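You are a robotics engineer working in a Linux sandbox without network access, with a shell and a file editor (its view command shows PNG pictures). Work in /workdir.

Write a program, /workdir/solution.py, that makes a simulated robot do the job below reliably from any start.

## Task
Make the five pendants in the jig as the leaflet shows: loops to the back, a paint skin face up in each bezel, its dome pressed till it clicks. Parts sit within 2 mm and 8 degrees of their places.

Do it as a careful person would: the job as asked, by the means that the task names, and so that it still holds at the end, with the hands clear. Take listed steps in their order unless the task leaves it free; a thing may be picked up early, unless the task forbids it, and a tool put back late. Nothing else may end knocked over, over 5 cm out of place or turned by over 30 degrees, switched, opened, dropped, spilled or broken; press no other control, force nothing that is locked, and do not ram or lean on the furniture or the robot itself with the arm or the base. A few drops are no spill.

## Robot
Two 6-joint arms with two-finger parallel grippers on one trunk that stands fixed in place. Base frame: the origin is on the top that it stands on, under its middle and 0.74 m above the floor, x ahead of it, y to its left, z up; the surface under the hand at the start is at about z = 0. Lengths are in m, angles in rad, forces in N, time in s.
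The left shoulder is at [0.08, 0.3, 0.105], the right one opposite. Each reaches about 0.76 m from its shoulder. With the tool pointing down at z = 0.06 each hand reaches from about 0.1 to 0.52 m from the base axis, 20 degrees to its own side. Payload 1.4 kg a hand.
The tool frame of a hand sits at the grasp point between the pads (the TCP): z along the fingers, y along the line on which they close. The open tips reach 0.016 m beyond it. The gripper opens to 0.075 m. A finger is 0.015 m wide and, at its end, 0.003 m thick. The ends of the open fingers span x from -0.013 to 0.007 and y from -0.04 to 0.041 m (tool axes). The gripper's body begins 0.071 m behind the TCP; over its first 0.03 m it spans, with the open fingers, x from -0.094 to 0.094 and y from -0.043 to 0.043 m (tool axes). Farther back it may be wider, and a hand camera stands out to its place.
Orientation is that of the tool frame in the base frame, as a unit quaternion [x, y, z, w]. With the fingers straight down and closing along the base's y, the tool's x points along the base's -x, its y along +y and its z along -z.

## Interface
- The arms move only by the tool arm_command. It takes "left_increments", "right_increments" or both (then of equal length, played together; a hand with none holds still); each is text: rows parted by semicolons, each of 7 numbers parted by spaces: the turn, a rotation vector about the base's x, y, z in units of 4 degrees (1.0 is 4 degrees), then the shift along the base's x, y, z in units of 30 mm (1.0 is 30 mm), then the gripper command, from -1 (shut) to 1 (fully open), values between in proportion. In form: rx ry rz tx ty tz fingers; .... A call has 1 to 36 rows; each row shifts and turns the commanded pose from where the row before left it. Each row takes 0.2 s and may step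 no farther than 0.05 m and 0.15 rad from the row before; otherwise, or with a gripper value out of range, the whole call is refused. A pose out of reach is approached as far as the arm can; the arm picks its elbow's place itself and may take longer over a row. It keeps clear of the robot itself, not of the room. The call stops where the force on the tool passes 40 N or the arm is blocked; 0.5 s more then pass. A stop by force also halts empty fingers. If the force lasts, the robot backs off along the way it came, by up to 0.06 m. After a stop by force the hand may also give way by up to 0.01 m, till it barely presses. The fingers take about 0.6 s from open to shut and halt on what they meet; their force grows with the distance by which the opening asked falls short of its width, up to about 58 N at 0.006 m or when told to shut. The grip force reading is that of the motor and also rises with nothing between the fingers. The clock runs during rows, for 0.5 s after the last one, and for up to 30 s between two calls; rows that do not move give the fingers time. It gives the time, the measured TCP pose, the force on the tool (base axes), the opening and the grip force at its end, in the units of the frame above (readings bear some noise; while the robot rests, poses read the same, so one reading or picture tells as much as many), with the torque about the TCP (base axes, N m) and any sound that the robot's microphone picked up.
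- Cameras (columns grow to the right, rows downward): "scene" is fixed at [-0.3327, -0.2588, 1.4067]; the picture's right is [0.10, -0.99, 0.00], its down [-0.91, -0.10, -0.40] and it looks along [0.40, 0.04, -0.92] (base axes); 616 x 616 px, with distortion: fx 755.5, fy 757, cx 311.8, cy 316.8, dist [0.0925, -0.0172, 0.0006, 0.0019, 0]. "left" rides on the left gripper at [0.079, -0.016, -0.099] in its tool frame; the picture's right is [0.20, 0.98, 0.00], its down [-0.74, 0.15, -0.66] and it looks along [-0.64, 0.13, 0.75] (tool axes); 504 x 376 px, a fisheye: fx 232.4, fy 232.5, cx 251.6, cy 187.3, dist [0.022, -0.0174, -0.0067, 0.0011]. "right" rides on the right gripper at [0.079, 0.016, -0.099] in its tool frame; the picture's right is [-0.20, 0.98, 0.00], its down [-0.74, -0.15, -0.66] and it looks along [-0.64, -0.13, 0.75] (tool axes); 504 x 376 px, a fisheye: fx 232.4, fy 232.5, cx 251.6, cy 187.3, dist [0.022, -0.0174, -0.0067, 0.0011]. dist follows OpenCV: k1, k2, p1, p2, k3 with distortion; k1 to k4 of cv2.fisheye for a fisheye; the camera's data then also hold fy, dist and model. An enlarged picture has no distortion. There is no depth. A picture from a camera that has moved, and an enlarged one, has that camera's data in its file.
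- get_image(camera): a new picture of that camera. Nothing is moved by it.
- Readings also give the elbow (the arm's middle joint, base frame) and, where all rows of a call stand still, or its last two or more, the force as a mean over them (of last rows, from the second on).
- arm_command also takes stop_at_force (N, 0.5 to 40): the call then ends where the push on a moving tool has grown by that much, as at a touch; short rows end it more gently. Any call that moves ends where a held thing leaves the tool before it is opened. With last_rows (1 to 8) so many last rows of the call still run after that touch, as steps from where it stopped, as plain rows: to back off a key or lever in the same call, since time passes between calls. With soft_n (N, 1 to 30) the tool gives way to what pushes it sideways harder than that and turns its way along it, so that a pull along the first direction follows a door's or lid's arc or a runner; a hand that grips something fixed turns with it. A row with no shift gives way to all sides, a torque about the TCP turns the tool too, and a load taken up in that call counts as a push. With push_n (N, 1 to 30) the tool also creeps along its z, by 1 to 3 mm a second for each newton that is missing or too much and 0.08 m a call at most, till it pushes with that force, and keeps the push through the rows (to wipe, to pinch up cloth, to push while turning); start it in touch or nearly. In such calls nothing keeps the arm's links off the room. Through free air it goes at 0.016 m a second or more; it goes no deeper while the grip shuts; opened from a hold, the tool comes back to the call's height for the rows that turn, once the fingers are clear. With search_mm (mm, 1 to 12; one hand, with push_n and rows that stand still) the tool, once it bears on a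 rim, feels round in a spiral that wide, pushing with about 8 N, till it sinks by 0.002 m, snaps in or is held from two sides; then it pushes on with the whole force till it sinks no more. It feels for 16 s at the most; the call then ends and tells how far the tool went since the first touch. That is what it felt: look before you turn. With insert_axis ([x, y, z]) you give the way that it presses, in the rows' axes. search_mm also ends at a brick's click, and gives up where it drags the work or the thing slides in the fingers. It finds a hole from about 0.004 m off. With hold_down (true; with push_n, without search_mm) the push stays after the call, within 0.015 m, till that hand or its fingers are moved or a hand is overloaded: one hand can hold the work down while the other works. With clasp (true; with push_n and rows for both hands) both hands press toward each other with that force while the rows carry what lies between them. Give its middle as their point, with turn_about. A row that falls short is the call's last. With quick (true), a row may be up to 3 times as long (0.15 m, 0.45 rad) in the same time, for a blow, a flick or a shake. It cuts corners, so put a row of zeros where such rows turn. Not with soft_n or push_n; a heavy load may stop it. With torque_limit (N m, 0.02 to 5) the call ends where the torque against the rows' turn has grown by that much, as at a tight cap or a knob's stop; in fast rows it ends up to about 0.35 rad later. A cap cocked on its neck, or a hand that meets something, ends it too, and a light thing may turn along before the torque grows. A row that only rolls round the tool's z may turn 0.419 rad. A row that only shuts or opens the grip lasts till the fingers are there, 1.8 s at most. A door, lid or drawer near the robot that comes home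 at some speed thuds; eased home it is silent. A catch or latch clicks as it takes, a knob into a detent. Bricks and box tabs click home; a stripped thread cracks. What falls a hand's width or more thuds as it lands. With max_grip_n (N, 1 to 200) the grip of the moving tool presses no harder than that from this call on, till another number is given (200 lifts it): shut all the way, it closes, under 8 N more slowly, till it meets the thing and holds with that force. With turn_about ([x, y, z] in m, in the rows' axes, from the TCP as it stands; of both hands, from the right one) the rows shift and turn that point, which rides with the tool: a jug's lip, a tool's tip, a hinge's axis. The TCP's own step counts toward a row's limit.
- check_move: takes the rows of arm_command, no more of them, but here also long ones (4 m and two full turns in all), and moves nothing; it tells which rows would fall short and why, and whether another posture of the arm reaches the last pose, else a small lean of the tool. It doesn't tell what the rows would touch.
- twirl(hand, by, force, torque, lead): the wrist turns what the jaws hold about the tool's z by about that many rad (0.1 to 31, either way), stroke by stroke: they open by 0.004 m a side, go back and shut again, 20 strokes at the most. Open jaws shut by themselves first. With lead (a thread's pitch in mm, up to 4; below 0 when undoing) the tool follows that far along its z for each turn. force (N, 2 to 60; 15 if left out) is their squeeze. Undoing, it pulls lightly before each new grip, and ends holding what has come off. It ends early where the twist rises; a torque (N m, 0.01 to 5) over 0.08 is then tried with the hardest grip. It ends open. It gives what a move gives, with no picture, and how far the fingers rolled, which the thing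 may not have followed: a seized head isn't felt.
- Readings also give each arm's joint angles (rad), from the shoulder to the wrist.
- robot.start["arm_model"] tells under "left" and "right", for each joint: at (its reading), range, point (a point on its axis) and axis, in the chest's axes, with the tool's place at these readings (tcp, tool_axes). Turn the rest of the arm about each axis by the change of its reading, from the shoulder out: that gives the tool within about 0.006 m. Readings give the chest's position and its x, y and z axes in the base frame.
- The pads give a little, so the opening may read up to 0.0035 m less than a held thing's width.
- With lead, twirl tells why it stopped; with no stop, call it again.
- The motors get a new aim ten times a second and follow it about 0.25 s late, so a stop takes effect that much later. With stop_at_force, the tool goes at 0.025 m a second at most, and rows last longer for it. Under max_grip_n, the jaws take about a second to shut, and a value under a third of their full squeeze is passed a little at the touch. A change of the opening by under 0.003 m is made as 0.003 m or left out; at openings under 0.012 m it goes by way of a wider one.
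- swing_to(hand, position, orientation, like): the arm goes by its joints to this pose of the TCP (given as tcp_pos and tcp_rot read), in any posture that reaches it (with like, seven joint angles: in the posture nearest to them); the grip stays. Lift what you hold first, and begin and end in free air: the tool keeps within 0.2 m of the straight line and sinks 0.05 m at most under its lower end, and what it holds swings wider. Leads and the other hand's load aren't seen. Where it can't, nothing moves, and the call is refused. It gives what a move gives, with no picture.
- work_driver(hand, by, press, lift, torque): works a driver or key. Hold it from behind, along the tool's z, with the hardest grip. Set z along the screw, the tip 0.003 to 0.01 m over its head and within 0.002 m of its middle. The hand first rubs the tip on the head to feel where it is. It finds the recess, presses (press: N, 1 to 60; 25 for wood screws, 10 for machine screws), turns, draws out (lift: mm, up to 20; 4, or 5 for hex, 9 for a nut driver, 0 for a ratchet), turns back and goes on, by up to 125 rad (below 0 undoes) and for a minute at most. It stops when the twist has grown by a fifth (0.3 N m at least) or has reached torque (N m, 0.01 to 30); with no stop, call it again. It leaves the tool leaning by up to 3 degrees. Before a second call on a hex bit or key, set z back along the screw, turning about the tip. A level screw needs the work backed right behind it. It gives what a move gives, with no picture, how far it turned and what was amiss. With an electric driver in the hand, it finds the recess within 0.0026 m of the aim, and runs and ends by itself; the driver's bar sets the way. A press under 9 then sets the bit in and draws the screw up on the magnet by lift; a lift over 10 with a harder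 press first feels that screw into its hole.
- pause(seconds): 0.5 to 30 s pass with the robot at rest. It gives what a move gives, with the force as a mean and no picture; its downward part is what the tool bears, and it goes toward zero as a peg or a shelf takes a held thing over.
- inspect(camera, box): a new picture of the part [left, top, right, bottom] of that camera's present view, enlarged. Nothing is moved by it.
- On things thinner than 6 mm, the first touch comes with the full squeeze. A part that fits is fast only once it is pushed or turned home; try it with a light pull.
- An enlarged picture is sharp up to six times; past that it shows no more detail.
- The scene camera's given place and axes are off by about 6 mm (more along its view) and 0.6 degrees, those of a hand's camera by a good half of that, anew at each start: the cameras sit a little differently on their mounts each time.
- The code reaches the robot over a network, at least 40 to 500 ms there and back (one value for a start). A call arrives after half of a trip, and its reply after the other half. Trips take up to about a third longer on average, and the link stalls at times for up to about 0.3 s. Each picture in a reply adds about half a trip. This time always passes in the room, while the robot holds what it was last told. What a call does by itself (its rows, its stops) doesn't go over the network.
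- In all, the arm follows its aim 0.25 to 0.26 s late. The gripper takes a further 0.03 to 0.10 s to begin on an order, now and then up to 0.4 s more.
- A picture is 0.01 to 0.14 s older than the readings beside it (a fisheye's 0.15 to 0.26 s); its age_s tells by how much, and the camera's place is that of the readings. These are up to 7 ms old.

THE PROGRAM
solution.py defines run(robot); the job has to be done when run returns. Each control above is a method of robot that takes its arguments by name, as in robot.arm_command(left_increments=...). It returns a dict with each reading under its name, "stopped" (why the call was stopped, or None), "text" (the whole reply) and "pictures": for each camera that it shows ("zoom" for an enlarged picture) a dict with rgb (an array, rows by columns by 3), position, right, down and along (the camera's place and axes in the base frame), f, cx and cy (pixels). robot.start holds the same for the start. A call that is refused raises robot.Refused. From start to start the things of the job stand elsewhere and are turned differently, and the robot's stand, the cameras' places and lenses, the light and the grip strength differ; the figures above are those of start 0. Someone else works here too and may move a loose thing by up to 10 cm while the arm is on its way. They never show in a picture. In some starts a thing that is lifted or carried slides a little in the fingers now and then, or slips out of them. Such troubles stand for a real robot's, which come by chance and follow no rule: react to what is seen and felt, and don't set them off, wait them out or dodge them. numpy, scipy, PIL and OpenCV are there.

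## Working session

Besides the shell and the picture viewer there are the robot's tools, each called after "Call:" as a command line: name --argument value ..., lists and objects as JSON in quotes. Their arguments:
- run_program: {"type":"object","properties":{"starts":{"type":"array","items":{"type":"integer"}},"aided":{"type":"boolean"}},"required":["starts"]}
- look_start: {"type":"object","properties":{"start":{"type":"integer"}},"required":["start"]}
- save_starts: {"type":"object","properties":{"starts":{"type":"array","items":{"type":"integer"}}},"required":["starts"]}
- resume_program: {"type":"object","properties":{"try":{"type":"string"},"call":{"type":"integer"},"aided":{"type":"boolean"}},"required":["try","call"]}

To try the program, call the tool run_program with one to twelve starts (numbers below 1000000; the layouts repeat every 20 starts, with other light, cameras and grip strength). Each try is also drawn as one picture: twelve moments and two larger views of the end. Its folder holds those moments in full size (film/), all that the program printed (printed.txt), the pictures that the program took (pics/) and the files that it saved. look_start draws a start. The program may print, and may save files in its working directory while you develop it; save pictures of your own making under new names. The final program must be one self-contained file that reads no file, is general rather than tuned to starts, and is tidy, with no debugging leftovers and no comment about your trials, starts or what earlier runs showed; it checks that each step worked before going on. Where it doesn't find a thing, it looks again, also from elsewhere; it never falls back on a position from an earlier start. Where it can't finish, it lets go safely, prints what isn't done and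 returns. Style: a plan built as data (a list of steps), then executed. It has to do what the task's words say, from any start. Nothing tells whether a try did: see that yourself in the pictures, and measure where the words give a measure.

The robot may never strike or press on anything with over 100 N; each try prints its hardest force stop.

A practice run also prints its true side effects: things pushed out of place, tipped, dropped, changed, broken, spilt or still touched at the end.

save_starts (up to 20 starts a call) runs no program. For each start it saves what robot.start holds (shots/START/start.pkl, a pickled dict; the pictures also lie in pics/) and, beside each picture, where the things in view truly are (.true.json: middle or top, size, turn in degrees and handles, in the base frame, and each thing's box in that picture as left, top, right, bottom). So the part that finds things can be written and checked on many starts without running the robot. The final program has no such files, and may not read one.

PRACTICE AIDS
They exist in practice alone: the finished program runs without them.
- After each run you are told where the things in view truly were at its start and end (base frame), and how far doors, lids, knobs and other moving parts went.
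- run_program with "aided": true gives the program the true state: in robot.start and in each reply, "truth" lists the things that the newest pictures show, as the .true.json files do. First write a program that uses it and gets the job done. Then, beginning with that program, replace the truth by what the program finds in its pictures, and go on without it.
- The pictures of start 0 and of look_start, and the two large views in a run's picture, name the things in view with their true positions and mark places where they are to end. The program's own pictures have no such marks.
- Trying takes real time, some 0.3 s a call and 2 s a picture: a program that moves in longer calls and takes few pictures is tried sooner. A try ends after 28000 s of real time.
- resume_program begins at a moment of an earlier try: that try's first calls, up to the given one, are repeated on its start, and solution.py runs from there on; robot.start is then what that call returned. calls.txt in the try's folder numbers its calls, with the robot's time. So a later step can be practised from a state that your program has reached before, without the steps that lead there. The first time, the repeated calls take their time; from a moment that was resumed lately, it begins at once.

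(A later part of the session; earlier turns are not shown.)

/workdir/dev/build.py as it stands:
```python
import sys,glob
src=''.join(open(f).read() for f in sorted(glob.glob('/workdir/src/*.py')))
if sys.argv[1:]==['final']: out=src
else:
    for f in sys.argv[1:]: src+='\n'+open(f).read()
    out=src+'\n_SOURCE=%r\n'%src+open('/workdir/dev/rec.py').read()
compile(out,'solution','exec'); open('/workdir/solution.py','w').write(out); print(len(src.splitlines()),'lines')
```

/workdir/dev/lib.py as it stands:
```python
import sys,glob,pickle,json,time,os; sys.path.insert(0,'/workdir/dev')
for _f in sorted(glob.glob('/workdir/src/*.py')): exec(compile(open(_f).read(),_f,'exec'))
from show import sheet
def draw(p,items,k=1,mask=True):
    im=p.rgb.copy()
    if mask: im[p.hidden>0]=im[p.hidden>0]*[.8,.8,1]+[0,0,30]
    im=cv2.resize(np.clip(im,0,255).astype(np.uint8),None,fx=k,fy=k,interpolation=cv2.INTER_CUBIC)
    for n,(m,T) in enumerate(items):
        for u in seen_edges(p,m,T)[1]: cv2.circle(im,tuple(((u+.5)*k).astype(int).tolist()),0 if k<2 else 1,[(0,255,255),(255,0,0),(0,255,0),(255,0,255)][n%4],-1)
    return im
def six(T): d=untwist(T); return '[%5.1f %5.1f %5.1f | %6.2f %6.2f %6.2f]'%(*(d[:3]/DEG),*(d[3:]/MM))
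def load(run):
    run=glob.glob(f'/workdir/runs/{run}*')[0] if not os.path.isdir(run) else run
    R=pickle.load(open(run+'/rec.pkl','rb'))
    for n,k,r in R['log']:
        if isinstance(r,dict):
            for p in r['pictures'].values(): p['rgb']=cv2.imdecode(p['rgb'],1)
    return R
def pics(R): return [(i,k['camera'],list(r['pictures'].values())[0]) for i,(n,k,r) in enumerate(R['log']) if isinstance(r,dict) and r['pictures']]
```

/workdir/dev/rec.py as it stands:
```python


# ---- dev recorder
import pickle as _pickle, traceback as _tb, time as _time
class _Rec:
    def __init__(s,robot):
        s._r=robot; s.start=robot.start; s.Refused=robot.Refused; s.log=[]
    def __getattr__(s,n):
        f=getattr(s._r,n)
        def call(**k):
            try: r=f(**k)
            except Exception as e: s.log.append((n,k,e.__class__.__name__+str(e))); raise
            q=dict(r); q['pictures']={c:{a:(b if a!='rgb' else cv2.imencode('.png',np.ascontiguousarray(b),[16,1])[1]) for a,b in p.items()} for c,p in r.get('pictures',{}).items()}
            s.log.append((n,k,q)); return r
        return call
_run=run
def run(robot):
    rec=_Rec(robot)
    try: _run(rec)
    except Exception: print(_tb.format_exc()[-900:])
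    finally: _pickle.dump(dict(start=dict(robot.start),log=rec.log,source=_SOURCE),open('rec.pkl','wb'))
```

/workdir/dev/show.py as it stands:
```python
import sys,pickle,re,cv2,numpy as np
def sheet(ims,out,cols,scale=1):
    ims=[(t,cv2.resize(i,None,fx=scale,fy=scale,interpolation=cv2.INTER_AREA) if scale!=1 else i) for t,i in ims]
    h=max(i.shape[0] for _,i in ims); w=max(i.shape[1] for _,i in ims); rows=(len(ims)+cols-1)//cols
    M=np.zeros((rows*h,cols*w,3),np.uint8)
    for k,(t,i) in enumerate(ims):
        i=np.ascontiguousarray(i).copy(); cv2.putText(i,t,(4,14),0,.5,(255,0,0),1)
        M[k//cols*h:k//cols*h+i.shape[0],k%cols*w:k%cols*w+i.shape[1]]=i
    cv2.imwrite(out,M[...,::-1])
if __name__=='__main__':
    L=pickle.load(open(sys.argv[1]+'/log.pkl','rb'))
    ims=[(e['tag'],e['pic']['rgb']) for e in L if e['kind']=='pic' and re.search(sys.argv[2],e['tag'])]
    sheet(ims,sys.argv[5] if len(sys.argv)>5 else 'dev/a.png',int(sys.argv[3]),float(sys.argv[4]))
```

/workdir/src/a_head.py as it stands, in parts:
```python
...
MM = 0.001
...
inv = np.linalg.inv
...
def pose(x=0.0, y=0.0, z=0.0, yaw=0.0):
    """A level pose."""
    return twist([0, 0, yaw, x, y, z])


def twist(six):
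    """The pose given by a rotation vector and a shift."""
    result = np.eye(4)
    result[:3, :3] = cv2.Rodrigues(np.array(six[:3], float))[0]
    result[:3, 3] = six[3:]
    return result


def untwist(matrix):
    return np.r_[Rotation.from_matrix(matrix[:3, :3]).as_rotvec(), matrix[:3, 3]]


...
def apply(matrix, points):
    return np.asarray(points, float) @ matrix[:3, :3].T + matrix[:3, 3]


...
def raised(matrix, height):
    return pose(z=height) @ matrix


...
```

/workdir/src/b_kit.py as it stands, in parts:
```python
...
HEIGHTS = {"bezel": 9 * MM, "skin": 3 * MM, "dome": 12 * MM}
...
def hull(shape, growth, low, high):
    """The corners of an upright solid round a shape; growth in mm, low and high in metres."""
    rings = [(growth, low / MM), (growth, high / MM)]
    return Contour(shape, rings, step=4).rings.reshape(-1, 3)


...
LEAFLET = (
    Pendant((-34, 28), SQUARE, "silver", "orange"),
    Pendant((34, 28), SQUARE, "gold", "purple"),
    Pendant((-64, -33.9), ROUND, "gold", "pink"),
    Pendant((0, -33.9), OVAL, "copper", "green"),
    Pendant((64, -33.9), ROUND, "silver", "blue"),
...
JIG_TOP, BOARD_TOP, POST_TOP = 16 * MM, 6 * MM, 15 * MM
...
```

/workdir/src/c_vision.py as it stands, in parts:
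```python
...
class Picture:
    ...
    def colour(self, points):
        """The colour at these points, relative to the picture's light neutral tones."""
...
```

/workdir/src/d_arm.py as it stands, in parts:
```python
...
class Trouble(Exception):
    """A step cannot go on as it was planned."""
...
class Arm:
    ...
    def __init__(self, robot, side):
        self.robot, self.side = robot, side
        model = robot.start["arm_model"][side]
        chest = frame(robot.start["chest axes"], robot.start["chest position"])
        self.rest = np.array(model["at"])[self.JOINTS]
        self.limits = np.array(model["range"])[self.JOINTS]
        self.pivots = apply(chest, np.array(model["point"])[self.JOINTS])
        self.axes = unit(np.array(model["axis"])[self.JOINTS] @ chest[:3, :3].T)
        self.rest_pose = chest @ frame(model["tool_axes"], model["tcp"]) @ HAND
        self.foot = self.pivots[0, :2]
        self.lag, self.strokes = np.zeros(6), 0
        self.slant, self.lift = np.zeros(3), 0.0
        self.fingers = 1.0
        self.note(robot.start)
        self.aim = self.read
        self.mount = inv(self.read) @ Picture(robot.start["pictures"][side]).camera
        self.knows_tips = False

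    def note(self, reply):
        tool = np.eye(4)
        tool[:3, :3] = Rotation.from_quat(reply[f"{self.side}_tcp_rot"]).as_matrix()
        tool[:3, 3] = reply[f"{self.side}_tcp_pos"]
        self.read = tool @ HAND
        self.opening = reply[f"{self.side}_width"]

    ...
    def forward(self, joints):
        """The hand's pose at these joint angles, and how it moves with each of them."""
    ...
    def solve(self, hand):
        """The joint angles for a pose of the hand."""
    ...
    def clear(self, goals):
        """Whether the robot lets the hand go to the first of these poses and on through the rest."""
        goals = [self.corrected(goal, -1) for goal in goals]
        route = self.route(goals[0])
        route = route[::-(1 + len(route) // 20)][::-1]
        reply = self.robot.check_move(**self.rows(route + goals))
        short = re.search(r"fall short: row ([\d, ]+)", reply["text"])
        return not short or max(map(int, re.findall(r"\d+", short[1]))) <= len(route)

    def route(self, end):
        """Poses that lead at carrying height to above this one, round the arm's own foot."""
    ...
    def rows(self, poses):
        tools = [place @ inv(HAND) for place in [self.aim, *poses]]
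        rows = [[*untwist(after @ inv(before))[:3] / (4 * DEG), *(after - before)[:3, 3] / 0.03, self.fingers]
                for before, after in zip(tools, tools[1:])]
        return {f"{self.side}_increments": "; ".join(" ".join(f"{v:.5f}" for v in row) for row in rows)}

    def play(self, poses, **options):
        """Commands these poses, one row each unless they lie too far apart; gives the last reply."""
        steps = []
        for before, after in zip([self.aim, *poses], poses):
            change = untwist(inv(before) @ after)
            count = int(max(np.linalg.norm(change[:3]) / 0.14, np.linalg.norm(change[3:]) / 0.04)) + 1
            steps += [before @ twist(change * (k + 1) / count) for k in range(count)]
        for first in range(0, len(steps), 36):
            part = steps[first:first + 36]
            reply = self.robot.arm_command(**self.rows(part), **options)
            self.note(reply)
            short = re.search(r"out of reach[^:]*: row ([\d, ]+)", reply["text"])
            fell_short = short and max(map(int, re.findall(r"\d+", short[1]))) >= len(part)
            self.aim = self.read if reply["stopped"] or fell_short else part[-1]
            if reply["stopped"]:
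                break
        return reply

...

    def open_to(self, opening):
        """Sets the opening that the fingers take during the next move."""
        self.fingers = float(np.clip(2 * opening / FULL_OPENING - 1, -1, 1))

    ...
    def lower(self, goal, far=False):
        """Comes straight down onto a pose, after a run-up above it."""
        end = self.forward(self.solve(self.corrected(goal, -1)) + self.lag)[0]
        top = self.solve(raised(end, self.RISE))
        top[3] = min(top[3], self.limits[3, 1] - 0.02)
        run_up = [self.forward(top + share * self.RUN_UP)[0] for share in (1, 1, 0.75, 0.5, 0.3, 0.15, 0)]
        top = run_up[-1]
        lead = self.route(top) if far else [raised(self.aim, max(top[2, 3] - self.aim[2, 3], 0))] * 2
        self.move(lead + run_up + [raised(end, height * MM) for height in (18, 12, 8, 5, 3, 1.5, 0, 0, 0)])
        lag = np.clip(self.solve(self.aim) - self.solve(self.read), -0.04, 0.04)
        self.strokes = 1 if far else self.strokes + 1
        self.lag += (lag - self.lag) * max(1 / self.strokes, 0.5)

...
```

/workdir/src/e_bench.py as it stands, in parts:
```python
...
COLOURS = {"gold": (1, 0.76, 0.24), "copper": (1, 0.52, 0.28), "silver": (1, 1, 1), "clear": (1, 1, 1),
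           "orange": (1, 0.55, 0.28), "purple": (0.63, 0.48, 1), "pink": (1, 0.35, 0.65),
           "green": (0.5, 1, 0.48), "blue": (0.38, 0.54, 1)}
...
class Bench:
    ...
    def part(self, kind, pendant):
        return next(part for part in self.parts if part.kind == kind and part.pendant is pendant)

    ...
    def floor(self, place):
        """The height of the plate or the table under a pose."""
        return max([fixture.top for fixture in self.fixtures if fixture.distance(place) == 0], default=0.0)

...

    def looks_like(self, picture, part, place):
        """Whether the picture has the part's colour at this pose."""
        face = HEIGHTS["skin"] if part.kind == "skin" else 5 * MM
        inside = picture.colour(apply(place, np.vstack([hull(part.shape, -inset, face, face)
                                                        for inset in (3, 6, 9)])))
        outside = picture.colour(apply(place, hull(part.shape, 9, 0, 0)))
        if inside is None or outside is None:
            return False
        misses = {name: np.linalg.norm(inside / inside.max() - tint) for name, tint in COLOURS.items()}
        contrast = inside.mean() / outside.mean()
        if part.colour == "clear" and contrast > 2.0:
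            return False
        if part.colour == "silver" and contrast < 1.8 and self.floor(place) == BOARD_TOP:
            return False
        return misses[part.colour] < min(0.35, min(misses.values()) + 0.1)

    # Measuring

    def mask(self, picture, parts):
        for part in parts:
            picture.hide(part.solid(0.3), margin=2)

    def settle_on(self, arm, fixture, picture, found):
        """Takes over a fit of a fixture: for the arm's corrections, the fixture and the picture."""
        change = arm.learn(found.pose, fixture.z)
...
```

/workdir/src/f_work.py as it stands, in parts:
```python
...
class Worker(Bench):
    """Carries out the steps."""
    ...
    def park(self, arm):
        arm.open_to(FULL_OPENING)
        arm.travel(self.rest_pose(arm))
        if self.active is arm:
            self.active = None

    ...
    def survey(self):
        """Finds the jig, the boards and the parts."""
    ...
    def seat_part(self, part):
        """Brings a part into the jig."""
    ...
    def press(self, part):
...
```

```bash
cd /workdir/dev && python3 replay.py 013 108 200 s=150,152 | cut -c1-150 | grep -v "fit" | tail -32; python3 replay.py 013 140 200 | cut -c1-150 | grep fit
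```

```text
108 lower r [138.8 111.5  44.5] [  0.2  -0.1   0.2 |   0.10   0.60   0.59] lag [ -3   8  14 -10   8  -3]
112 == pick right copper oval bezel [  0.0   0.0   0.0 |   0.00   0.00   4.50]
113 lower r [140.8 112.6  27.2] [ -0.2  -0.1  -0.2 |   0.11  -0.20  -1.20] lag [ -2   6  13 -10   9  -4]
114 within [ -0.1  -0.0  -0.1 |   0.12  -0.16  -1.19] True
115 lower r [140.8 112.6  18.7] [  0.0   0.2   0.0 |  -0.40   0.14   0.60] lag [-2  7 13 -9 10 -4]
116 within [ -0.0   0.2   0.0 |  -0.27   0.21   1.00] True
117 play {'max_grip_n': 15} w 34.6 F [0.9, 1.0, 2.2] z 18.0 None 
119 == put right copper oval bezel 
120 lower r [ 229.9 -282.6   44.9] [  0.0   0.0  -0.2 |  -1.21   0.49  -0.04] lag [ -7   6  14  -8  10 -12]
122 lower r [ 231.1 -283.5   29.9] [ -0.4   0.1   0.1 |   0.81  -2.46  -1.33] lag [-5  7 10 -7 11 -8]
123 within [ -0.8   0.5   0.1 |   1.17  -1.93  -1.45] False
124 lower r [ 230.6 -283.1   30.1] [ -0.2   0.2   0.1 |  -0.24  -0.01  -0.01] lag [-4  5 11 -8 12 -7]
125 within [ -0.2   0.1   0.1 |   0.08  -0.37  -0.17] True
126 lower r [ 230.9 -282.8   22. ] [ -0.2  -0.1   0.1 |  -0.19   0.15   0.67] lag [ -5   3  14 -11  12  -7]
127 within [ -0.1  -0.0   0.1 |  -0.08   0.26   0.52] True
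128 play {'max_grip_n': 15} w 46.4 F [-0.3, 0.7, 0.9] z 22.3 None 
129 == check_seat right copper oval bezel
130 == search silver round bezel
141 == approach right silver round bezel [  0.0   0.0 -15.0 |   0.00   0.00   4.50]
142 lower r [263.7 -75.3  44.5] [  0.4   0.2   0.0 |   0.81   0.48   0.49] lag [-3 11  6 -4 11 -4]
145 == pick right silver round bezel [  0.0   0.0 -15.0 |   0.00   0.00   4.50]
146 lower r [262.8 -75.6  27.7] [  0.2  -0.1  -0.1 |  -0.63  -0.73   0.68] lag [-5 13  6 -4  9 -7]
147 within [  0.3  -0.1   0.0 |  -0.40  -0.71   0.69] True
148 lower r [262.8 -75.4  19.2] [ -0.1  -0.0  -0.1 |   0.52  -0.36   0.60] lag [-5 14  5 -6  9 -8]
149 within [ -0.0   0.0  -0.6 |   0.62  -0.30   0.48] True
150 play {'max_grip_n': 15} w 39.5 F [-0.1, 1.4, 0.7] z 19.0 None 
152 PRINT the silver round bezel cannot be made out in the hand
143    fit BOARD 0.99/111 [ -0.0  -0.2  -0.3 |   0.26  -0.20  -2.63] register
144    fit ro-bezel 0.72/229 [  0.2  -0.1   0.2 |  -0.20  -0.15  -0.26] spot
147    fit ro-bezel 0.67/231 [ -0.1   0.0  -0.1 |  -0.22   0.03  -0.01] spot
149    fit ro-bezel 0.71/231 [ -0.0  -0.1   0.5 |  -0.11  -0.04   0.12] spotTraceback (most recent call last):
  File "/workdir/dev/replay.py", line 80, in <module>
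    if sh: show(TR,[int(x) for x in sh[0][2:].split(',')])
           ~~~~^^^^^^^^^^^^^^^^^^^^^^^^^^^^^^^^^^^^^^^^^^^
  File "/workdir/dev/replay.py", line 76, in show
    sheet(ims,'/workdir/dev/a.png',cols,scale)
    ~~~~~^^^^^^^^^^^^^^^^^^^^^^^^^^^^^^^^^^^^^
  File "/workdir/dev/show.py", line 4, in sheet
    h=max(i.shape[0] for _,i in ims); w=max(i.shape[1] for _,i in ims); rows=(len(ims)+cols-1)//cols
ValueError: max() iterable argument is empty
```

```bash
cd /workdir && tail -3 runs/013_start7/calls.txt | cut -c1-300; ls runs/013_start7/pics | tail -4
```

```text
151 277.8 s arm_command
152 279.4 s arm_command
153 279.6 s inspect
180_zoom.json
180_zoom.png
184_zoom.json
184_zoom.png
```

```bash
cd /workdir/dev && python3 - <<'E'
from replay import *
R=load('013')
P={i:p for i,c,p in pics(R)}
sheet([(str(i),P[i]['rgb']) for i in (149,152,40)],'a.png',3,1)
E
```

```text
(no output)
```

View /workdir/dev/a.png

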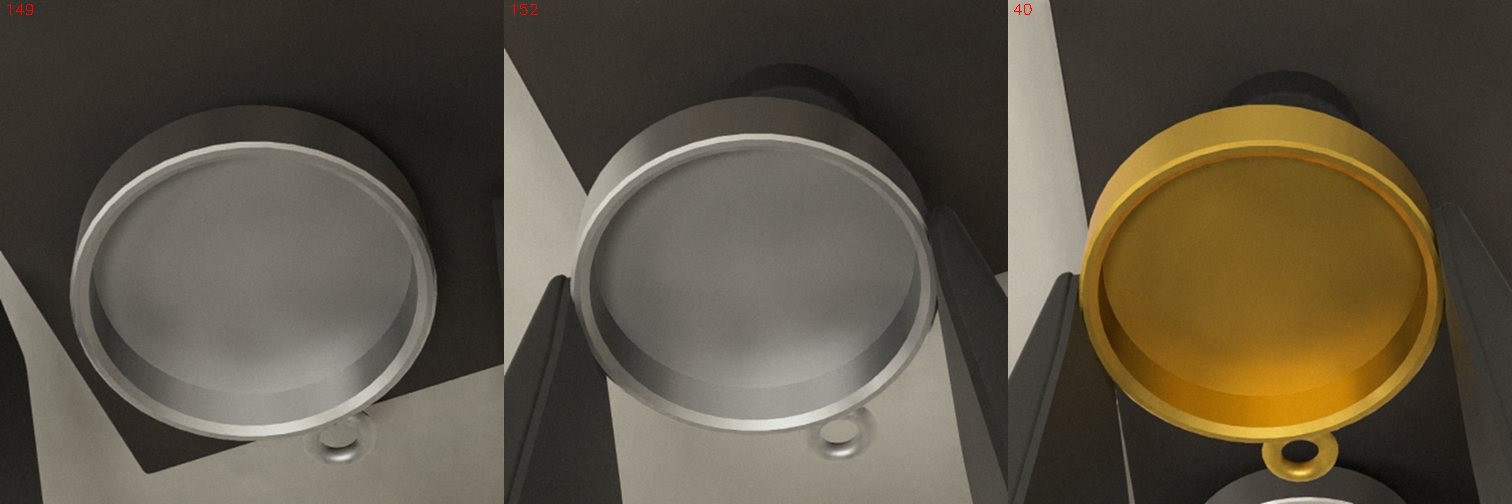

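```bash
cd /workdir && python3 - <<'E'
s=open('src/e_bench.py').read()
old=s[s.index("    def looks_like"):s.index("    # Measuring")]
new='''    def looks_like(self, picture, part, place):
        """Whether the picture has the part's colour at this pose."""
        face = HEIGHTS["skin"] if part.kind == "skin" else 5 * MM
        inside = picture.colour(apply(place, np.vstack([hull(part.shape, -inset, face, face)
                                                        for inset in (3, 6, 9)])))
        outside = picture.colour(apply(place, hull(part.shape, 9, 0, 0)))
        if inside is None or outside is None:
            return False
        misses = {name: np.linalg.norm(inside / inside.max() - tint) for name, tint in COLOURS.items()}
        contrast = inside.mean() / outside.mean()
        if part.missing and part.colour == "clear" and contrast > 2.0:
            return False
        if part.missing and part.colour == "silver" and contrast < 1.8 and self.floor(place) == BOARD_TOP:
            return False
        return misses[part.colour] < min(0.35, min(misses.values()) + 0.1)

'''
s=s.replace(old,new)
open('src/e_bench.py','w').write(s)
E
python3 dev/build.py
```

```text
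1264 lines
```

Call:
run_program --starts '[7]'

```text
start 7: the program ran to its end; ended at 1046 s after 1431 calls; force stops 0; side effects: none; picture: runs/014_start7/film.png
truly, at the start (base frame, m): round bezel middle [0.193, -0.091, 0.02], turned -68.0 degrees; round paint skin middle [0.277, -0.469, 0.016], turned -116.0 degrees; oval bezel middle [0.143, 0.112, 0.02], turned -82.0 degrees; oval paint skin middle [0.227, 0.061, 0.016], turned -81.0 degrees; round bezel middle [0.265, -0.073, 0.02], turned -72.0 degrees; round paint skin middle [0.21, 0.129, 0.016], turned -76.0 degrees; square bezel middle [0.176, -0.023, 0.02], turned -69.0 degrees; square paint skin middle [0.258, -0.536, 0.016], turned -101.0 degrees; square bezel middle [0.16, 0.044, 0.02], turned -88.0 degrees; square paint skin middle [0.244, -0.006, 0.016], turned -66.0 degrees; round glass dome middle [0.187, -0.516, 0.021], turned -114.0 degrees; oval glass dome middle [0.239, -0.604, 0.021], turned -110.0 degrees; round glass dome middle [0.149, -0.651, 0.021], turned -106.0 degrees; square glass dome middle [0.206, -0.449, 0.021], turned -102.0 degrees; square glass dome middle [0.168, -0.583, 0.021], turned -98.0 degrees; leaflet middle [0.492, -0.397, 0.133], turned -94.0 degrees
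truly, at the end (base frame, m): round bezel middle [0.235, -0.216, 0.021], turned -90.0 degrees; round paint skin middle [0.277, -0.469, 0.016], turned -116.0 degrees; oval bezel middle [0.235, -0.28, 0.021], turned -90.0 degrees; oval paint skin middle [0.231, -0.28, 0.019], turned -91.0 degrees; round bezel middle [0.235, -0.344, 0.021], turned -91.0 degrees; round paint skin middle [0.211, 0.129, 0.016], turned -76.0 degrees; square bezel middle [0.297, -0.246, 0.021], turned -91.0 degrees; square paint skin middle [0.293, -0.247, 0.019], turned -92.0 degrees; square bezel middle [0.297, -0.314, 0.021], turned -90.0 degrees; square paint skin middle [0.293, -0.313, 0.019], turned -90.0 degrees; round glass dome middle [0.187, -0.516, 0.021], turned -114.0 degrees; oval glass dome middle [0.239, -0.604, 0.021], turned -110.0 degrees; round glass dome middle [0.149, -0.651, 0.021], turned -106.0 degrees; square glass dome middle [0.206, -0.449, 0.021], turned -102.0 degrees; square glass dome middle [0.168, -0.583, 0.021], turned -98.0 degrees; dome board middle [0.213, -0.56, 0.008], turned -106.0 degrees
the right hand does not settle where it should
the right hand does not settle where it should
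the pink round skin is nowhere to be seen
the pink round skin is nowhere to be seen
the right hand does not settle where it should
the right hand does not settle where it should
the right hand does not settle where it should
the right hand does not settle where it should
the right hand cannot make out the board
the right hand cannot make out the board
no arm can bring the clear oval dome to its place
no arm can bring the clear oval dome to its place
the right hand does not settle where it should
the right hand does not settle where it should
```

```bash
cd /workdir/dev && time python3 replay.py 014 160 420 > /tmp/t14.txt; grep -n "==\|PRINT" /tmp/t14.txt | cut -c1-110 | head -50; cut -d' ' -f4 ../runs/014_start7/calls.txt | sort | uniq -c
```

```text
5:162 == check_seat right silver round bezel
8:163 == approach right orange square skin [  0.0   0.0   0.0 |   0.00   0.00   0.80]
12:166 == pick right orange square skin [  0.0   0.0   0.0 |   0.00   0.00   0.80]
21:173 == put right orange square skin 
50:187 == check_seat right orange square skin
53:188 == approach right purple square skin [  0.0   0.0   0.0 |   0.00   0.00   0.80]
57:191 == pick right purple square skin [  0.0   0.0   0.0 |   0.00   0.00   0.80]
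66:198 == put right purple square skin 
90:210 == check_seat right purple square skin
93:212 == approach right green oval skin [  0.0   0.0   0.0 |   0.00   0.00   0.80]
97:216 == pick right green oval skin [  0.0   0.0   0.0 |   0.00   0.00   0.80]
112:227 == put right green oval skin 
126:235 == check_seat right green oval skin
129:237 == approach right blue round skin [  0.0   0.0   0.0 |   0.00   0.00   0.80]
134:241 == pick right blue round skin [  0.0   0.0   0.0 |   0.00   0.00   0.80]
159:257 PRINT the right hand does not settle where it should
160:258 == approach right blue round skin [  0.0   0.0   0.0 |   0.00   0.00   0.80]
165:262 == pick right blue round skin [  0.0   0.0   0.0 |   0.00   0.00   0.80]
190:278 PRINT the right hand does not settle where it should
191:278 == search pink round skin
199:292 PRINT the pink round skin is nowhere to be seen
200:292 == search pink round skin
205:306 PRINT the pink round skin is nowhere to be seen
206:307 == approach right clear round dome [  0.0   0.0   0.0 |   0.00   0.00   4.20]
222:311 == pick right clear round dome [  0.0   0.0   0.0 |   0.00   0.00   4.20]
247:327 PRINT the right hand does not settle where it should
248:328 == approach right clear round dome [  0.0   0.0   0.0 |   0.00   0.00   4.20]
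264:332 == pick right clear round dome [  0.0   0.0   0.0 |   0.00   0.00   4.20]
289:348 PRINT the right hand does not settle where it should
290:348 == approach right clear square dome [  0.0   0.0   0.0 |   0.00   0.00   4.20]
294:351 == pick right clear square dome [  0.0   0.0   0.0 |   0.00   0.00   4.20]
319:367 PRINT the right hand does not settle where it should
320:367 == approach right clear square dome [  0.0   0.0   0.0 |   0.00   0.00   4.20]
326:370 == pick right clear square dome [  0.0   0.0   0.0 |   0.00   0.00   4.20]
351:386 PRINT the right hand does not settle where it should
352:386 == approach right clear square dome [  0.0   0.0   0.0 |   0.00   0.00   4.20]
367:389 PRINT the right hand cannot make out the board
368:389 == approach right clear square dome [  0.0   0.0   0.0 |   0.00   0.00   4.20]
384:391 PRINT the right hand cannot make out the board
385:393 == approach right clear oval dome [  6.0   0.0   0.0 |   0.00   0.00   4.20]
389:796 PRINT no arm can bring the clear oval dome to its place
390:1195 PRINT no arm can bring the clear oval dome to its place
391:1371 PRINT the right hand does not settle where it should
392:1429 PRINT the right hand does not settle where it should
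    200 arm_command
   1018 check_move
    213 inspect
real	0m37.861s
user	0m35.674s
sys	0m2.295s
```

```bash
cd /workdir/dev && sed -n '8,52p;129,159p;206,247p' /tmp/t14.txt | cut -c1-140
```

```text
163 == approach right orange square skin [  0.0   0.0   0.0 |   0.00   0.00   0.80]
164 lower r [ 251.7 -533.    40.8] [  0.3  -0.1  -0.1 |  -0.21  -0.87   0.31] lag [-1 18  1 -7 13 -7]
165    fit BOARD 1.00/175 [ -0.2  -0.6   0.1 |   0.74  -0.98   1.77] register
166    fit sq-skin 0.97/115 [ -0.8  -0.2   0.2 |   3.07   3.72  -0.40] spot
166 == pick right orange square skin [  0.0   0.0   0.0 |   0.00   0.00   0.80]
167 lower r [ 253.8 -536.8   21.6] [ -0.2   0.0   0.2 |   0.42   0.51  -0.56] lag [-2 16  3 -7 12 -6]
168    fit sq-skin 0.97/115 [  0.1   0.0   0.1 |   0.11  -0.16   0.20] spot
168 within [ -0.2  -0.0   0.1 |   0.31   0.66  -0.76] True
169 lower r [ 253.7 -536.8   15.6] [ -0.0  -0.0  -0.1 |   0.14  -0.03  -0.08] lag [-2 16  3 -7 12 -7]
170    fit sq-skin 0.97/115 [  0.1   0.0  -0.0 |   0.08   0.10  -0.30] spot
170 within [ -0.1  -0.0  -0.1 |   0.06  -0.14   0.22] True
171 play {'max_grip_n': 15} w 32.3 F [0.2, -0.5, 1.5] z 14.0 None 
173    fit sq-skin 0.96/76 [  0.3  -2.4   0.2 |   0.01   0.95   2.06] spot
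173 == put right orange square skin 
174 lower r [ 288.5 -247.4   43.8] [ -0.1  -0.1   0.0 |  -0.79  -0.58  -0.02] lag [ -5  15   4  -9  12 -10]
175    fit JIG_AND_PLATE 0.89/663 [ -0.3   1.0  -0.0 |   0.68   2.14  -2.57] register
176 lower r [ 290.8 -248.6   28.8] [  0.3  -0.3   0.3 |  -0.35   0.93   0.89] lag [ -7  15   5 -10   9 -10]
177    fit sq-skin 0.95/75 [ -0.2  -0.0   0.0 |   0.06   0.04  -0.16] look_at_nest
177    fit JIG 0.88/151 [  0.0  -0.3   0.1 |  -0.58   0.25   0.17] look_at_nest
177    fit sq-bezel 0.82/85 [  0.0   0.0  -0.2 |   0.03   0.05   0.00] look
177 within [  0.0  -0.0   0.3 |   0.39   0.75   0.74] True
178 lower r [ 291.  -247.9   26.5] [  0.2  -0.0   0.0 |   1.22   0.91  -0.28] lag [-5 15  5 -8  9 -8]
179    fit sq-skin 0.91/75 [ -0.1  -0.1  -0.1 |  -0.04  -0.03   0.05] look_at_nest
179    fit JIG 0.89/138 [ -0.1   0.1  -0.1 |  -0.04  -0.25  -0.00] look_at_nest
179    fit sq-bezel 0.80/99 [  0.1   0.0   0.0 |   0.05   0.03   0.02] look
179 within [  0.1  -0.2  -0.0 |   1.12   1.03  -0.25] False
180 lower r [ 290.9 -248.    26.5] [ -0.0  -0.1  -0.0 |   0.69  -1.21  -0.20] lag [-5 17  3 -8  8 -7]
181    fit sq-skin 0.89/75 [ -0.0  -0.0  -0.1 |   0.02  -0.05   0.03] look_at_nest
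181    fit JIG 0.91/140 [ -0.0  -0.0   0.0 |   0.06  -0.13   0.06] look_at_nest
181    fit sq-bezel 0.81/117 [  0.1   0.0   0.0 |  -0.03  -0.04   0.01] look
181 within [ -0.1  -0.0  -0.1 |   0.71  -1.06  -0.20] False
182 lower r [ 290.8 -248.    26.5] [  0.1  -0.1  -0.2 |   0.32   0.60  -0.00] lag [-4 16  3 -8  7 -9]
183    fit sq-skin 0.93/75 [ -0.1  -0.0   0.1 |  -0.00  -0.03   0.08] look_at_nest
183    fit JIG 0.90/141 [  0.1  -0.1  -0.0 |  -0.13   0.14  -0.15] look_at_nest
183    fit sq-bezel 0.78/105 [  0.0   0.0  -0.1 |   0.04  -0.01   0.01] look
183 within [ -0.1  -0.1  -0.1 |   0.42   0.45   0.19] False
184 lower r [ 290.9 -247.9   26.4] [ -0.3   0.1  -0.0 |   0.47  -0.58   0.08] lag [-3 16  4 -9  8 -8]
185    fit sq-skin 0.92/75 [  0.0   0.0  -0.0 |   0.02   0.03  -0.04] look_at_nest
185    fit JIG 0.89/137 [ -0.0   0.1  -0.0 |   0.24  -0.12   0.04] look_at_nest
185    fit sq-bezel 0.76/114 [  0.0   0.0   0.0 |  -0.03   0.00   0.01] look
185 within [ -0.2   0.1  -0.1 |   0.26  -0.45  -0.03] True
186 play {'max_grip_n': 15} w 44.1 F [0.6, 0.9, 0.8] z 25.9 None 
187 == check_seat right orange square skin
188    fit JIG 0.87/162 [ -0.1  -0.1   0.0 |   0.12  -0.38   0.56] look_at_nest
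188    fit sq-skin 0.73/116 [ -2.7  -0.7  -2.4 |   0.57  -0.40   1.28] check_seat
237 == approach right blue round skin [  0.0   0.0   0.0 |   0.00   0.00   0.80]
238 play {} w 54.3 F [-1.7, -4.6, -1.7] z 73.6 None right hand out of reach, approached as far as the arm can: row 16 (row 16: joint 4 at it
238 lower r [209.5 128.4  40.8] [  0.3   0.9   0.9 |   3.97   0.81  32.78] lag [  7  35  40 -40  12  18]
239    fit BOARD 1.00/191 [ -0.0   0.7   0.1 |  -1.98  -1.65   2.47] register
240    fit ro-skin 0.95/106 [ -0.0   0.1  -0.0 |  -1.12   3.26  -0.47] spot
241 == pick right blue round skin [  0.0   0.0   0.0 |   0.00   0.00   0.80]
242 lower r [210.8 130.3  21.5] [  0.1  -0.9  -0.6 |   3.03  -5.07  15.75] lag [  2  37  40 -40   9   8]
243    fit ro-skin 0.92/108 [  0.3   0.2   0.0 |  -0.09   2.25  -0.05] spot
243 within [ -0.2  -1.1  -0.6 |   3.05  -7.25  15.85] False
244 lower r [213.  130.4  21.5] [ -0.4  -1.5  -0.0 |   5.44  -3.14   8.95] lag [  1  34  40 -40   7   6]
245    fit ro-skin 0.93/108 [  0.1   0.1   0.0 |  -0.27  -0.36   0.34] spot
245 within [ -0.5  -1.6  -0.0 |   5.71  -2.76   8.63] False
246 lower r [212.7 130.6  21.8] [ -0.7  -1.3  -0.0 |   4.49  -3.50  11.83] lag [  0  30  40 -40   8   4]
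247    fit ro-skin 0.93/108 [  0.0   0.0   0.0 |   0.36   0.17  -0.27] spot
247 within [ -0.7  -1.3  -0.0 |   4.12  -3.67  12.10] False
248 lower r [212.8 130.3  21.5] [ -0.5  -1.2   0.1 |   5.20  -2.31  11.80] lag [  0  29  40 -40   8   5]
249    fit ro-skin 0.93/108 [  0.1  -0.1   0.0 |  -0.02  -0.37   0.27] spot
249 within [ -0.6  -1.1   0.1 |   5.24  -1.93  11.52] False
250 lower r [212.5 130.3  21.8] [ -0.3  -1.0  -0.0 |   4.59  -2.85  13.32] lag [ -1  30  40 -40   7   4]
251    fit ro-skin 0.93/108 [  0.0   0.1  -0.0 |  -0.05   0.48  -0.18] spot
251 within [ -0.3  -1.0  -0.0 |   4.62  -3.33  13.50] False
252 lower r [212.9 130.3  21.6] [ -0.6  -0.9  -0.1 |   4.38  -2.39  14.10] lag [ -1  30  40 -40   8   2]
253    fit ro-skin 0.93/107 [ -0.1  -0.0  -0.0 |   0.00  -0.12   0.03] spot
253 within [ -0.5  -0.9  -0.1 |   4.39  -2.28  14.07] False
254 lower r [212.8 130.3  21.7] [ -0.4  -1.2  -0.0 |   5.20  -2.77  11.87] lag [ -2  29  40 -40   7   1]
255    fit ro-skin 0.92/108 [  0.1  -0.0   0.0 |   0.02   0.02   0.30] spot
255 within [ -0.5  -1.2  -0.0 |   5.18  -2.77  11.58] False
256 lower r [212.8 130.3  22. ] [ -0.6  -1.1   0.1 |   5.14  -3.39  12.98] lag [ -3  29  40 -40   8   1]
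257    fit ro-skin 0.93/108 [ -0.1   0.1  -0.0 |   0.14  -0.17  -0.03] spot
257 within [ -0.5  -1.1   0.1 |   4.99  -3.24  13.02] False
257 PRINT the right hand does not settle where it should
307 == approach right clear round dome [  0.0   0.0   0.0 |   0.00   0.00   4.20]
308 lower r [ 182.3 -510.6   44.2] [ -3.1   1.6 -59.4 | -143.34 -12.91 -28.90] lag [-40  40 -40   2  25 -40]
309    fit BOARD 0.55/105 [ -0.5   0.1   0.5 |   1.19  -0.47  -2.31] register
309    fit BOARD 0.38/116 [ -0.6   1.0  -5.4 |   1.13 -12.62  -7.52] register
309    fit BOARD 0.42/114 [ -4.4   0.1  -3.6 |  -1.75 -12.98  -1.69] register
309    fit BOARD 0.62/95 [ -0.1   1.2   2.5 |   2.60   5.40  -7.89] register
309    fit BOARD 0.65/98 [  3.1   0.3   3.0 |   3.72   8.01  -1.62] register
309    fit BOARD 0.49/92 [ -0.3   2.7   5.1 | -12.79   4.83   4.46] register
309    fit BOARD 0.50/120 [ -0.6   0.8  -1.2 |  -1.82  -6.62   1.52] register
309    fit BOARD 0.31/129 [ -5.3   3.7  -8.3 |  -6.59 -27.43  -4.70] register
309    fit BOARD 0.43/119 [ -5.1  -1.4  -4.9 |   3.55 -11.83 -11.54] register
309    fit BOARD 0.55/97 [ -2.2  -0.3   2.6 |   2.57   4.36  -5.34] register
309    fit BOARD 0.50/108 [  3.1  -3.8   2.2 |  19.31  35.13  -4.76] register
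309    fit BOARD 0.61/100 [ -7.5   0.0   4.3 | -19.73  20.94  15.63] register
309    fit BOARD 0.49/125 [ -4.3   3.1   2.1 | -16.86  -9.10   8.86] register
310    fit ro-dome 0.75/63 [  0.4   0.7   0.0 |  12.08   0.32   0.21] spot
311 == pick right clear round dome [  0.0   0.0   0.0 |   0.00   0.00   4.20]
312 lower r [ 186.3 -529.8   31.2] [  0.5  -1.7 -59.5 | -120.37  -8.16 -24.81] lag [-40  40 -40  21  15 -40]
313    fit ro-dome 0.77/56 [  0.3  -0.8   0.0 |  -4.47  -0.02   1.58] spot
313 within [ -0.2  -1.1 -59.5 | -116.21  -8.26 -24.69] False
314 lower r [ 186.  -525.3   32.8] [ -0.4  -0.8 -59.7 | -126.38  -9.23 -24.45] lag [-40  40 -40  31   9 -40]
315    fit ro-dome 0.71/56 [  0.2   0.2   0.0 |   0.16   0.58   0.36] spot
315 within [ -0.4  -1.0 -59.7 | -126.48  -9.86 -25.16] False
316 lower r [ 186.6 -525.4   33.2] [ -0.5  -0.1 -59.4 | -129.31  -9.83 -24.94] lag [-40  40 -40  35   8 -40]
317    fit ro-dome 0.75/55 [ -0.3  -0.7   0.0 |  -1.05   0.02   0.75] spot
317 within [ -0.6   0.7 -59.4 | -128.51  -9.76 -24.14] False
318 lower r [ 186.5 -524.3   34. ] [ -1.1  -0.0 -59.5 | -129.95 -10.47 -24.12] lag [-40  40 -40  38   5 -40]
319    fit ro-dome 0.79/56 [  0.1  -0.8  -0.0 |  -1.73  -0.14   1.87] spot
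319 within [ -1.7   0.6 -59.5 | -128.52 -10.38 -24.15] False
320 lower r [ 186.3 -522.5   35.8] [ -0.7   0.6 -59.4 | -131.72  -8.53 -12.31] lag [-40  40 -40  39   7 -40]
321    fit ro-dome 0.82/49 [ -0.1  -0.0  -0.0 |  -0.99  -1.54   0.06] spot
321 within [ -0.6   0.7 -59.4 | -130.74  -6.97 -12.29] False
322 lower r [ 184.7 -521.6   35.8] [ -1.3   0.1 -59.3 | -131.09 -11.02 -24.24] lag [-40  40 -40  39   4 -40]
323    fit ro-dome 0.83/59 [ -0.3  -0.1   0.0 |   0.79   1.00  -0.21] spot
323 within [ -1.1   0.4 -59.3 | -131.91 -11.92 -23.84] False
324 lower r [ 185.7 -522.4   35.6] [ -1.2   0.1 -59.3 | -131.37 -11.71 -24.06] lag [-40  40 -40  40   2 -40]
325    fit ro-dome 0.76/59 [ -0.2  -0.2  -0.0 |  -0.16   0.14   0.31] spot
325 within [ -1.0   0.4 -59.3 | -131.27 -11.76 -24.05] False
326 lower r [ 185.9 -522.2   35.9] [ -0.7   0.6 -59.3 | -131.95  -8.76 -11.73] lag [-40  40 -40  40   5 -40]
327    fit ro-dome 0.86/51 [ -0.0   0.1   0.0 |  -0.96  -0.83  -0.01] spot
327 within [ -0.6   0.5 -59.3 | -130.98  -7.93 -11.97] False
327 PRINT the right hand does not settle where it should
```

```bash
cd /workdir/dev && python3 - <<'E'
from lib import *
R=pickle.load(open('../runs/014_start7/rec.pkl','rb'))
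for i,(n,k,r) in enumerate(R['log'][:400]):
    if n=='arm_command' and 'out of reach' in r['text']:
        l=[l for l in r['text'].split('\n') if 'out of reach' in l][0]
        key=[x for x in k if 'incr' in x][0]
        print(i,key[0],k[key].count(';')+1,l[:420], r[key.split('_')[0]+'_tcp_pos'], r[key.split('_')[0]+'_joint angles'])
print(R['start']['arm_model']['right']['range'])
E
sed -n '191,205p' /tmp/t14.txt | cut -c1-150
```

```text
238 r 33 right hand out of reach, approached as far as the arm can: row 16 (row 16: joint 4 at its end (1 is at the shoulder); short by 0.006 m and 0.017 rad) [0.2114, 0.1245, 0.0897] [1.15, 0.85, 0.0, 0.754, 1.525, 1.599, 1.131]
259 r 21 right hand out of reach, approached as far as the arm can: row 1 (row 1: joint 4 at its end (1 is at the shoulder); short by 0.005 m and 0.0 rad) [0.2105, 0.1225, 0.0843] [1.15, 0.859, 0.0, 0.761, 1.531, 1.6, 1.145]
279 r 21 right hand out of reach, approached as far as the arm can: row 1 (row 1: joint 4 at its end (1 is at the shoulder); short by 0.014 m and 0.0 rad) [0.2112, 0.1223, 0.087] [1.147, 0.848, 0.0, 0.77, 1.525, 1.595, 1.145]
280 l 14 left hand out of reach, approached as far as the arm can: row 5 (row 5: the arm would meet the other arm; short by 0.029 m and 0.14 rad) [0.2655, 0.2428, 0.1308] [0.237, -0.058, 0.0, 1.857, 1.34, 1.517, -0.031]
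284 r 15 right hand out of reach, approached as far as the arm can: row 3 (row 3: joint 4 at its end (1 is at the shoulder); short by 0.027 m and 0.122 rad) [0.2104, 0.1223, 0.0869] [1.148, 0.848, 0.0, 0.768, 1.525, 1.595, 1.134]
387 r 36 right hand out of reach, approached as far as the arm can: row 6 (row 6: the arm would meet the robot's body; short by 0.012 m and 0.017 rad) [0.163, -0.3247, 0.0691] [-0.417, -0.468, 0.0, 2.405, 1.281, 1.656, 0.862]
390 r 20 right hand out of reach, approached as far as the arm can: row 3 (row 3: the arm would meet the robot's body; short by 0.02 m and 0.07 rad) [0.1567, -0.3186, 0.0955] [-0.391, -0.497, 0.0, 2.318, 1.41, 1.656, 0.874]
394 r 36 right hand out of reach, approached as far as the arm can: row 14 (row 14: joint 4 at its end (1 is at the shoulder); short by 0.021 m and 0.07 rad) [0.1643, -0.649, 0.1271] [-1.258, 0.583, 0.0, 1.066, 1.527, 1.698, 0.314]
[[-2.58309, 3.01942], [-1.53589, 2.05949], [0.0, 0.0], [0.03491, 3.05433], [-1.53589, 1.53589], [0.03491, 3.10669], [-2.05949, 2.05949]]
278 == search pink round skin
279 play {} w 74.9 F [0.9, 1.5, 0.3] z 67.0 None right hand out of reach, approached as far as the arm can: row 1 (row 1: joint 4 at its end (1 is at 
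280 play {} w 74.9 F [1.6, 0.2, 0.7] z 115.0 None left hand out of reach, approached as far as the arm can: row 5 (row 5: the arm would meet the other
281    fit BOARD 0.71/201 [ -1.3   1.6  -2.8 |  -3.16 -10.99  -0.79] register
284 play {} w 74.9 F [-0.6, -1.2, 0.1] z 66.9 None right hand out of reach, approached as far as the arm can: row 3 (row 3: joint 4 at its end (1 is a
285    fit BOARD 1.00/190 [ -0.0   0.2   3.0 |  -1.80   7.84  -0.38] register
288    fit BOARD 0.98/155 [ -1.2  -0.9  -0.0 |   0.09   0.82  -3.36] register
291    fit BOARD 1.00/187 [ -0.2  -0.3   0.1 |  -0.93  -1.53   0.90] register
292 PRINT the pink round skin is nowhere to be seen
292 == search pink round skin
295    fit BOARD 0.93/195 [  0.7  -0.5  -2.6 |   0.26  -7.03   2.37] register
299    fit BOARD 1.00/188 [ -0.7   1.5   2.8 |  -1.55   6.78   2.56] register
302    fit BOARD 0.98/154 [ -1.1  -0.8   0.1 |   2.00   0.21  -3.56] register
305    fit BOARD 1.00/187 [ -0.2  -0.4  -0.1 |  -0.66  -1.65   1.03] register
306 PRINT the pink round skin is nowhere to be seen
```

```bash
cd /workdir && python3 - <<'E'
s=open('src/d_arm.py').read()
old=s[s.index("    def play(self"):s.index("    def open_to")]
new='''    def within_limits(self, place):
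        """The pose, or the nearest one that leaves the wrist some room."""
        joints = self.solve(place)
        kept = np.clip(joints, self.limits[:, 0] + 0.015, self.limits[:, 1] - 0.015)
        return place if np.array_equal(joints, kept) else self.forward(kept)[0]

    def play(self, poses, **options):
        """Commands these poses, one row each unless they lie too far apart; gives the last reply."""
        steps = []
        poses = [self.within_limits(place) for place in poses]
        for before, after in zip([self.aim, *poses], poses):
            change = untwist(inv(before) @ after)
            count = int(max(np.linalg.norm(change[:3]) / 0.14, np.linalg.norm(change[3:]) / 0.04)) + 1
            steps += [before @ twist(change * (k + 1) / count) for k in range(count)]
        for first in range(0, len(steps), 36):
            part = steps[first:first + 36]
            reply = self.robot.arm_command(**self.rows(part), **options)
            self.note(reply)
            self.halted = reply["stopped"] or ("out of reach" if "out of reach" in reply["text"] else None)
            self.aim = self.read if self.halted else part[-1]
            if self.halted:
                break
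        return reply

    def move(self, poses):
        self.play(poses)
        if self.halted:
            raise Trouble(f"the {self.side} arm was halted: {self.halted}")

'''
s=s.replace(old,new)
s=s.replace('''        lead = self.route(top) if far else [raised(self.aim, max(top[2, 3] - self.aim[2, 3], 0))] * 2
''','''        if far:
            self.move(self.route(top))
        lead = [raised(self.aim, max(top[2, 3] - self.aim[2, 3], 0))] * 2
''').replace("        self.fingers = 1.0\n","        self.fingers, self.halted = 1.0, None\n")
s=s.replace("reply = self.robot.check_move(**self.rows(route + goals))","reply = self.robot.check_move(**self.rows([self.within_limits(place) for place in route + goals]))")
open('src/d_arm.py','w').write(s)
E
cat > dev/x3.py <<'E'
def run(robot):
    worker = Worker(robot)
    worker.survey()
    print([p.name for p in worker.parts if p.missing])
    for pendant in (LEAFLET[1],LEAFLET[3],LEAFLET[4]):
        for kind in HEIGHTS:
            part=worker.part(kind,pendant)
            for attempt in range(2):
                try:
                    worker.seat_part(part)
                    if kind == "dome":
                        worker.press(part)
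                    break
                except Trouble as trouble:
                    print(trouble)
                    if part.on in worker.arms or attempt:
                        return
    worker.park(worker.active)
E
python3 dev/build.py dev/x3.py
cd dev; python3 - <<'E'
from replay import *
R=load('014')
P={i:p for i,c,p in pics(R)}
print([ (i,c) for i,c,p in pics(R) if i<25 or 280<i<308])
sheet([(str(i),P[i]['rgb']) for i in (188,211,236,310)],'a.png',4,.75)
E
```

```text
1291 lines
[(2, 'scene'), (3, 'scene'), (4, 'scene'), (5, 'scene'), (7, 'right'), (8, 'scene'), (9, 'scene'), (10, 'scene'), (11, 'scene'), (14, 'left'), (15, 'scene'), (16, 'scene'), (17, 'scene'), (18, 'scene'), (21, 'right'), (22, 'scene'), (23, 'scene'), (24, 'scene'), (281, 'left'), (282, 'left'), (285, 'right'), (286, 'right'), (288, 'right'), (289, 'right'), (291, 'right'), (292, 'right'), (295, 'left'), (296, 'left'), (299, 'right'), (300, 'right'), (302, 'right'), (303, 'right'), (305, 'right'), (306, 'right')]
```

View /workdir/dev/a.png

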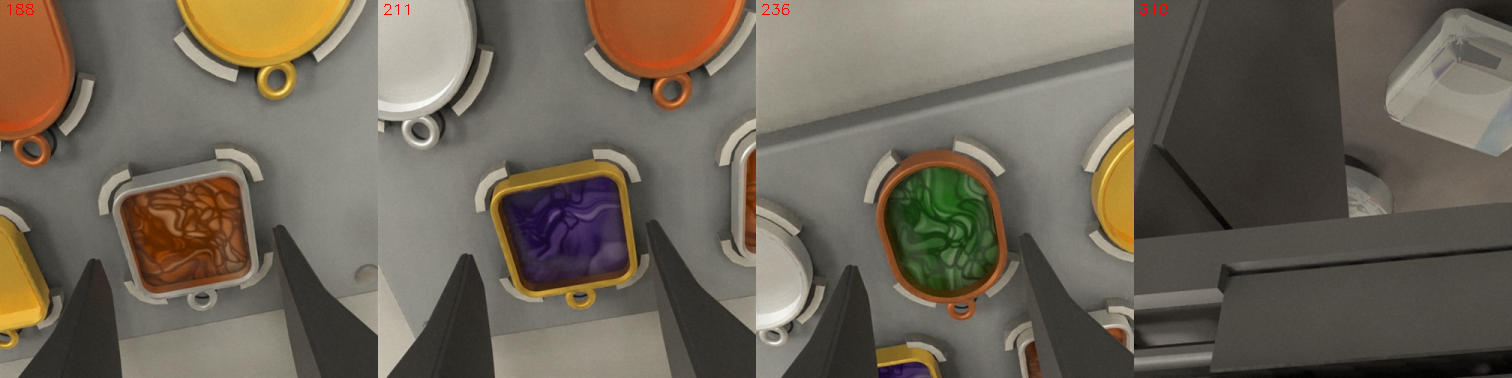

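Call:
run_program --starts '[7]'

```text
start 7: the program ran to its end; ended at 523 s after 256 calls; force stops 0; side effects: pd bezel1 is still touched; pd dome1 is still touched; picture: runs/015_start7/film.png
truly, at the start (base frame, m): round bezel middle [0.193, -0.091, 0.02], turned -68.0 degrees; round paint skin middle [0.277, -0.469, 0.016], turned -116.0 degrees; oval bezel middle [0.143, 0.112, 0.02], turned -82.0 degrees; oval paint skin middle [0.227, 0.061, 0.016], turned -81.0 degrees; round bezel middle [0.265, -0.073, 0.02], turned -72.0 degrees; round paint skin middle [0.21, 0.129, 0.016], turned -76.0 degrees; square bezel middle [0.176, -0.023, 0.02], turned -69.0 degrees; square paint skin middle [0.258, -0.536, 0.016], turned -101.0 degrees; square bezel middle [0.16, 0.044, 0.02], turned -88.0 degrees; square paint skin middle [0.244, -0.006, 0.016], turned -66.0 degrees; round glass dome middle [0.187, -0.516, 0.021], turned -114.0 degrees; oval glass dome middle [0.239, -0.604, 0.021], turned -110.0 degrees; round glass dome middle [0.149, -0.651, 0.021], turned -106.0 degrees; square glass dome middle [0.206, -0.449, 0.021], turned -102.0 degrees; square glass dome middle [0.168, -0.583, 0.021], turned -98.0 degrees; leaflet middle [0.492, -0.397, 0.133], turned -94.0 degrees
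truly, at the end (base frame, m): round bezel middle [0.193, -0.091, 0.02], turned -68.0 degrees; round paint skin middle [0.277, -0.469, 0.016], turned -116.0 degrees; oval bezel middle [0.236, -0.28, 0.02], turned -92.0 degrees; oval paint skin middle [0.232, -0.279, 0.019], turned -95.0 degrees; round bezel middle [0.265, -0.073, 0.02], turned -72.0 degrees; round paint skin middle [0.211, 0.129, 0.016], turned -76.0 degrees; square bezel middle [0.176, -0.023, 0.02], turned -69.0 degrees; square paint skin middle [0.258, -0.536, 0.016], turned -101.0 degrees; square bezel middle [0.297, -0.314, 0.021], turned -90.0 degrees; square paint skin middle [0.293, -0.315, 0.019], turned -90.0 degrees; round glass dome middle [0.187, -0.516, 0.021], turned -114.0 degrees; oval glass dome middle [0.231, -0.279, 0.03], turned -88.0 degrees; round glass dome middle [0.149, -0.651, 0.021], turned -106.0 degrees; square glass dome middle [0.293, -0.314, 0.027], turned -90.0 degrees; square glass dome middle [0.168, -0.583, 0.021], turned -98.0 degrees; leaflet middle [0.492, -0.397, 0.133], turned -94.0 degrees
['silver round bezel', 'pink round skin', 'clear square dome']
the clear square dome is not in the hand
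the right hand does not settle where it should
```

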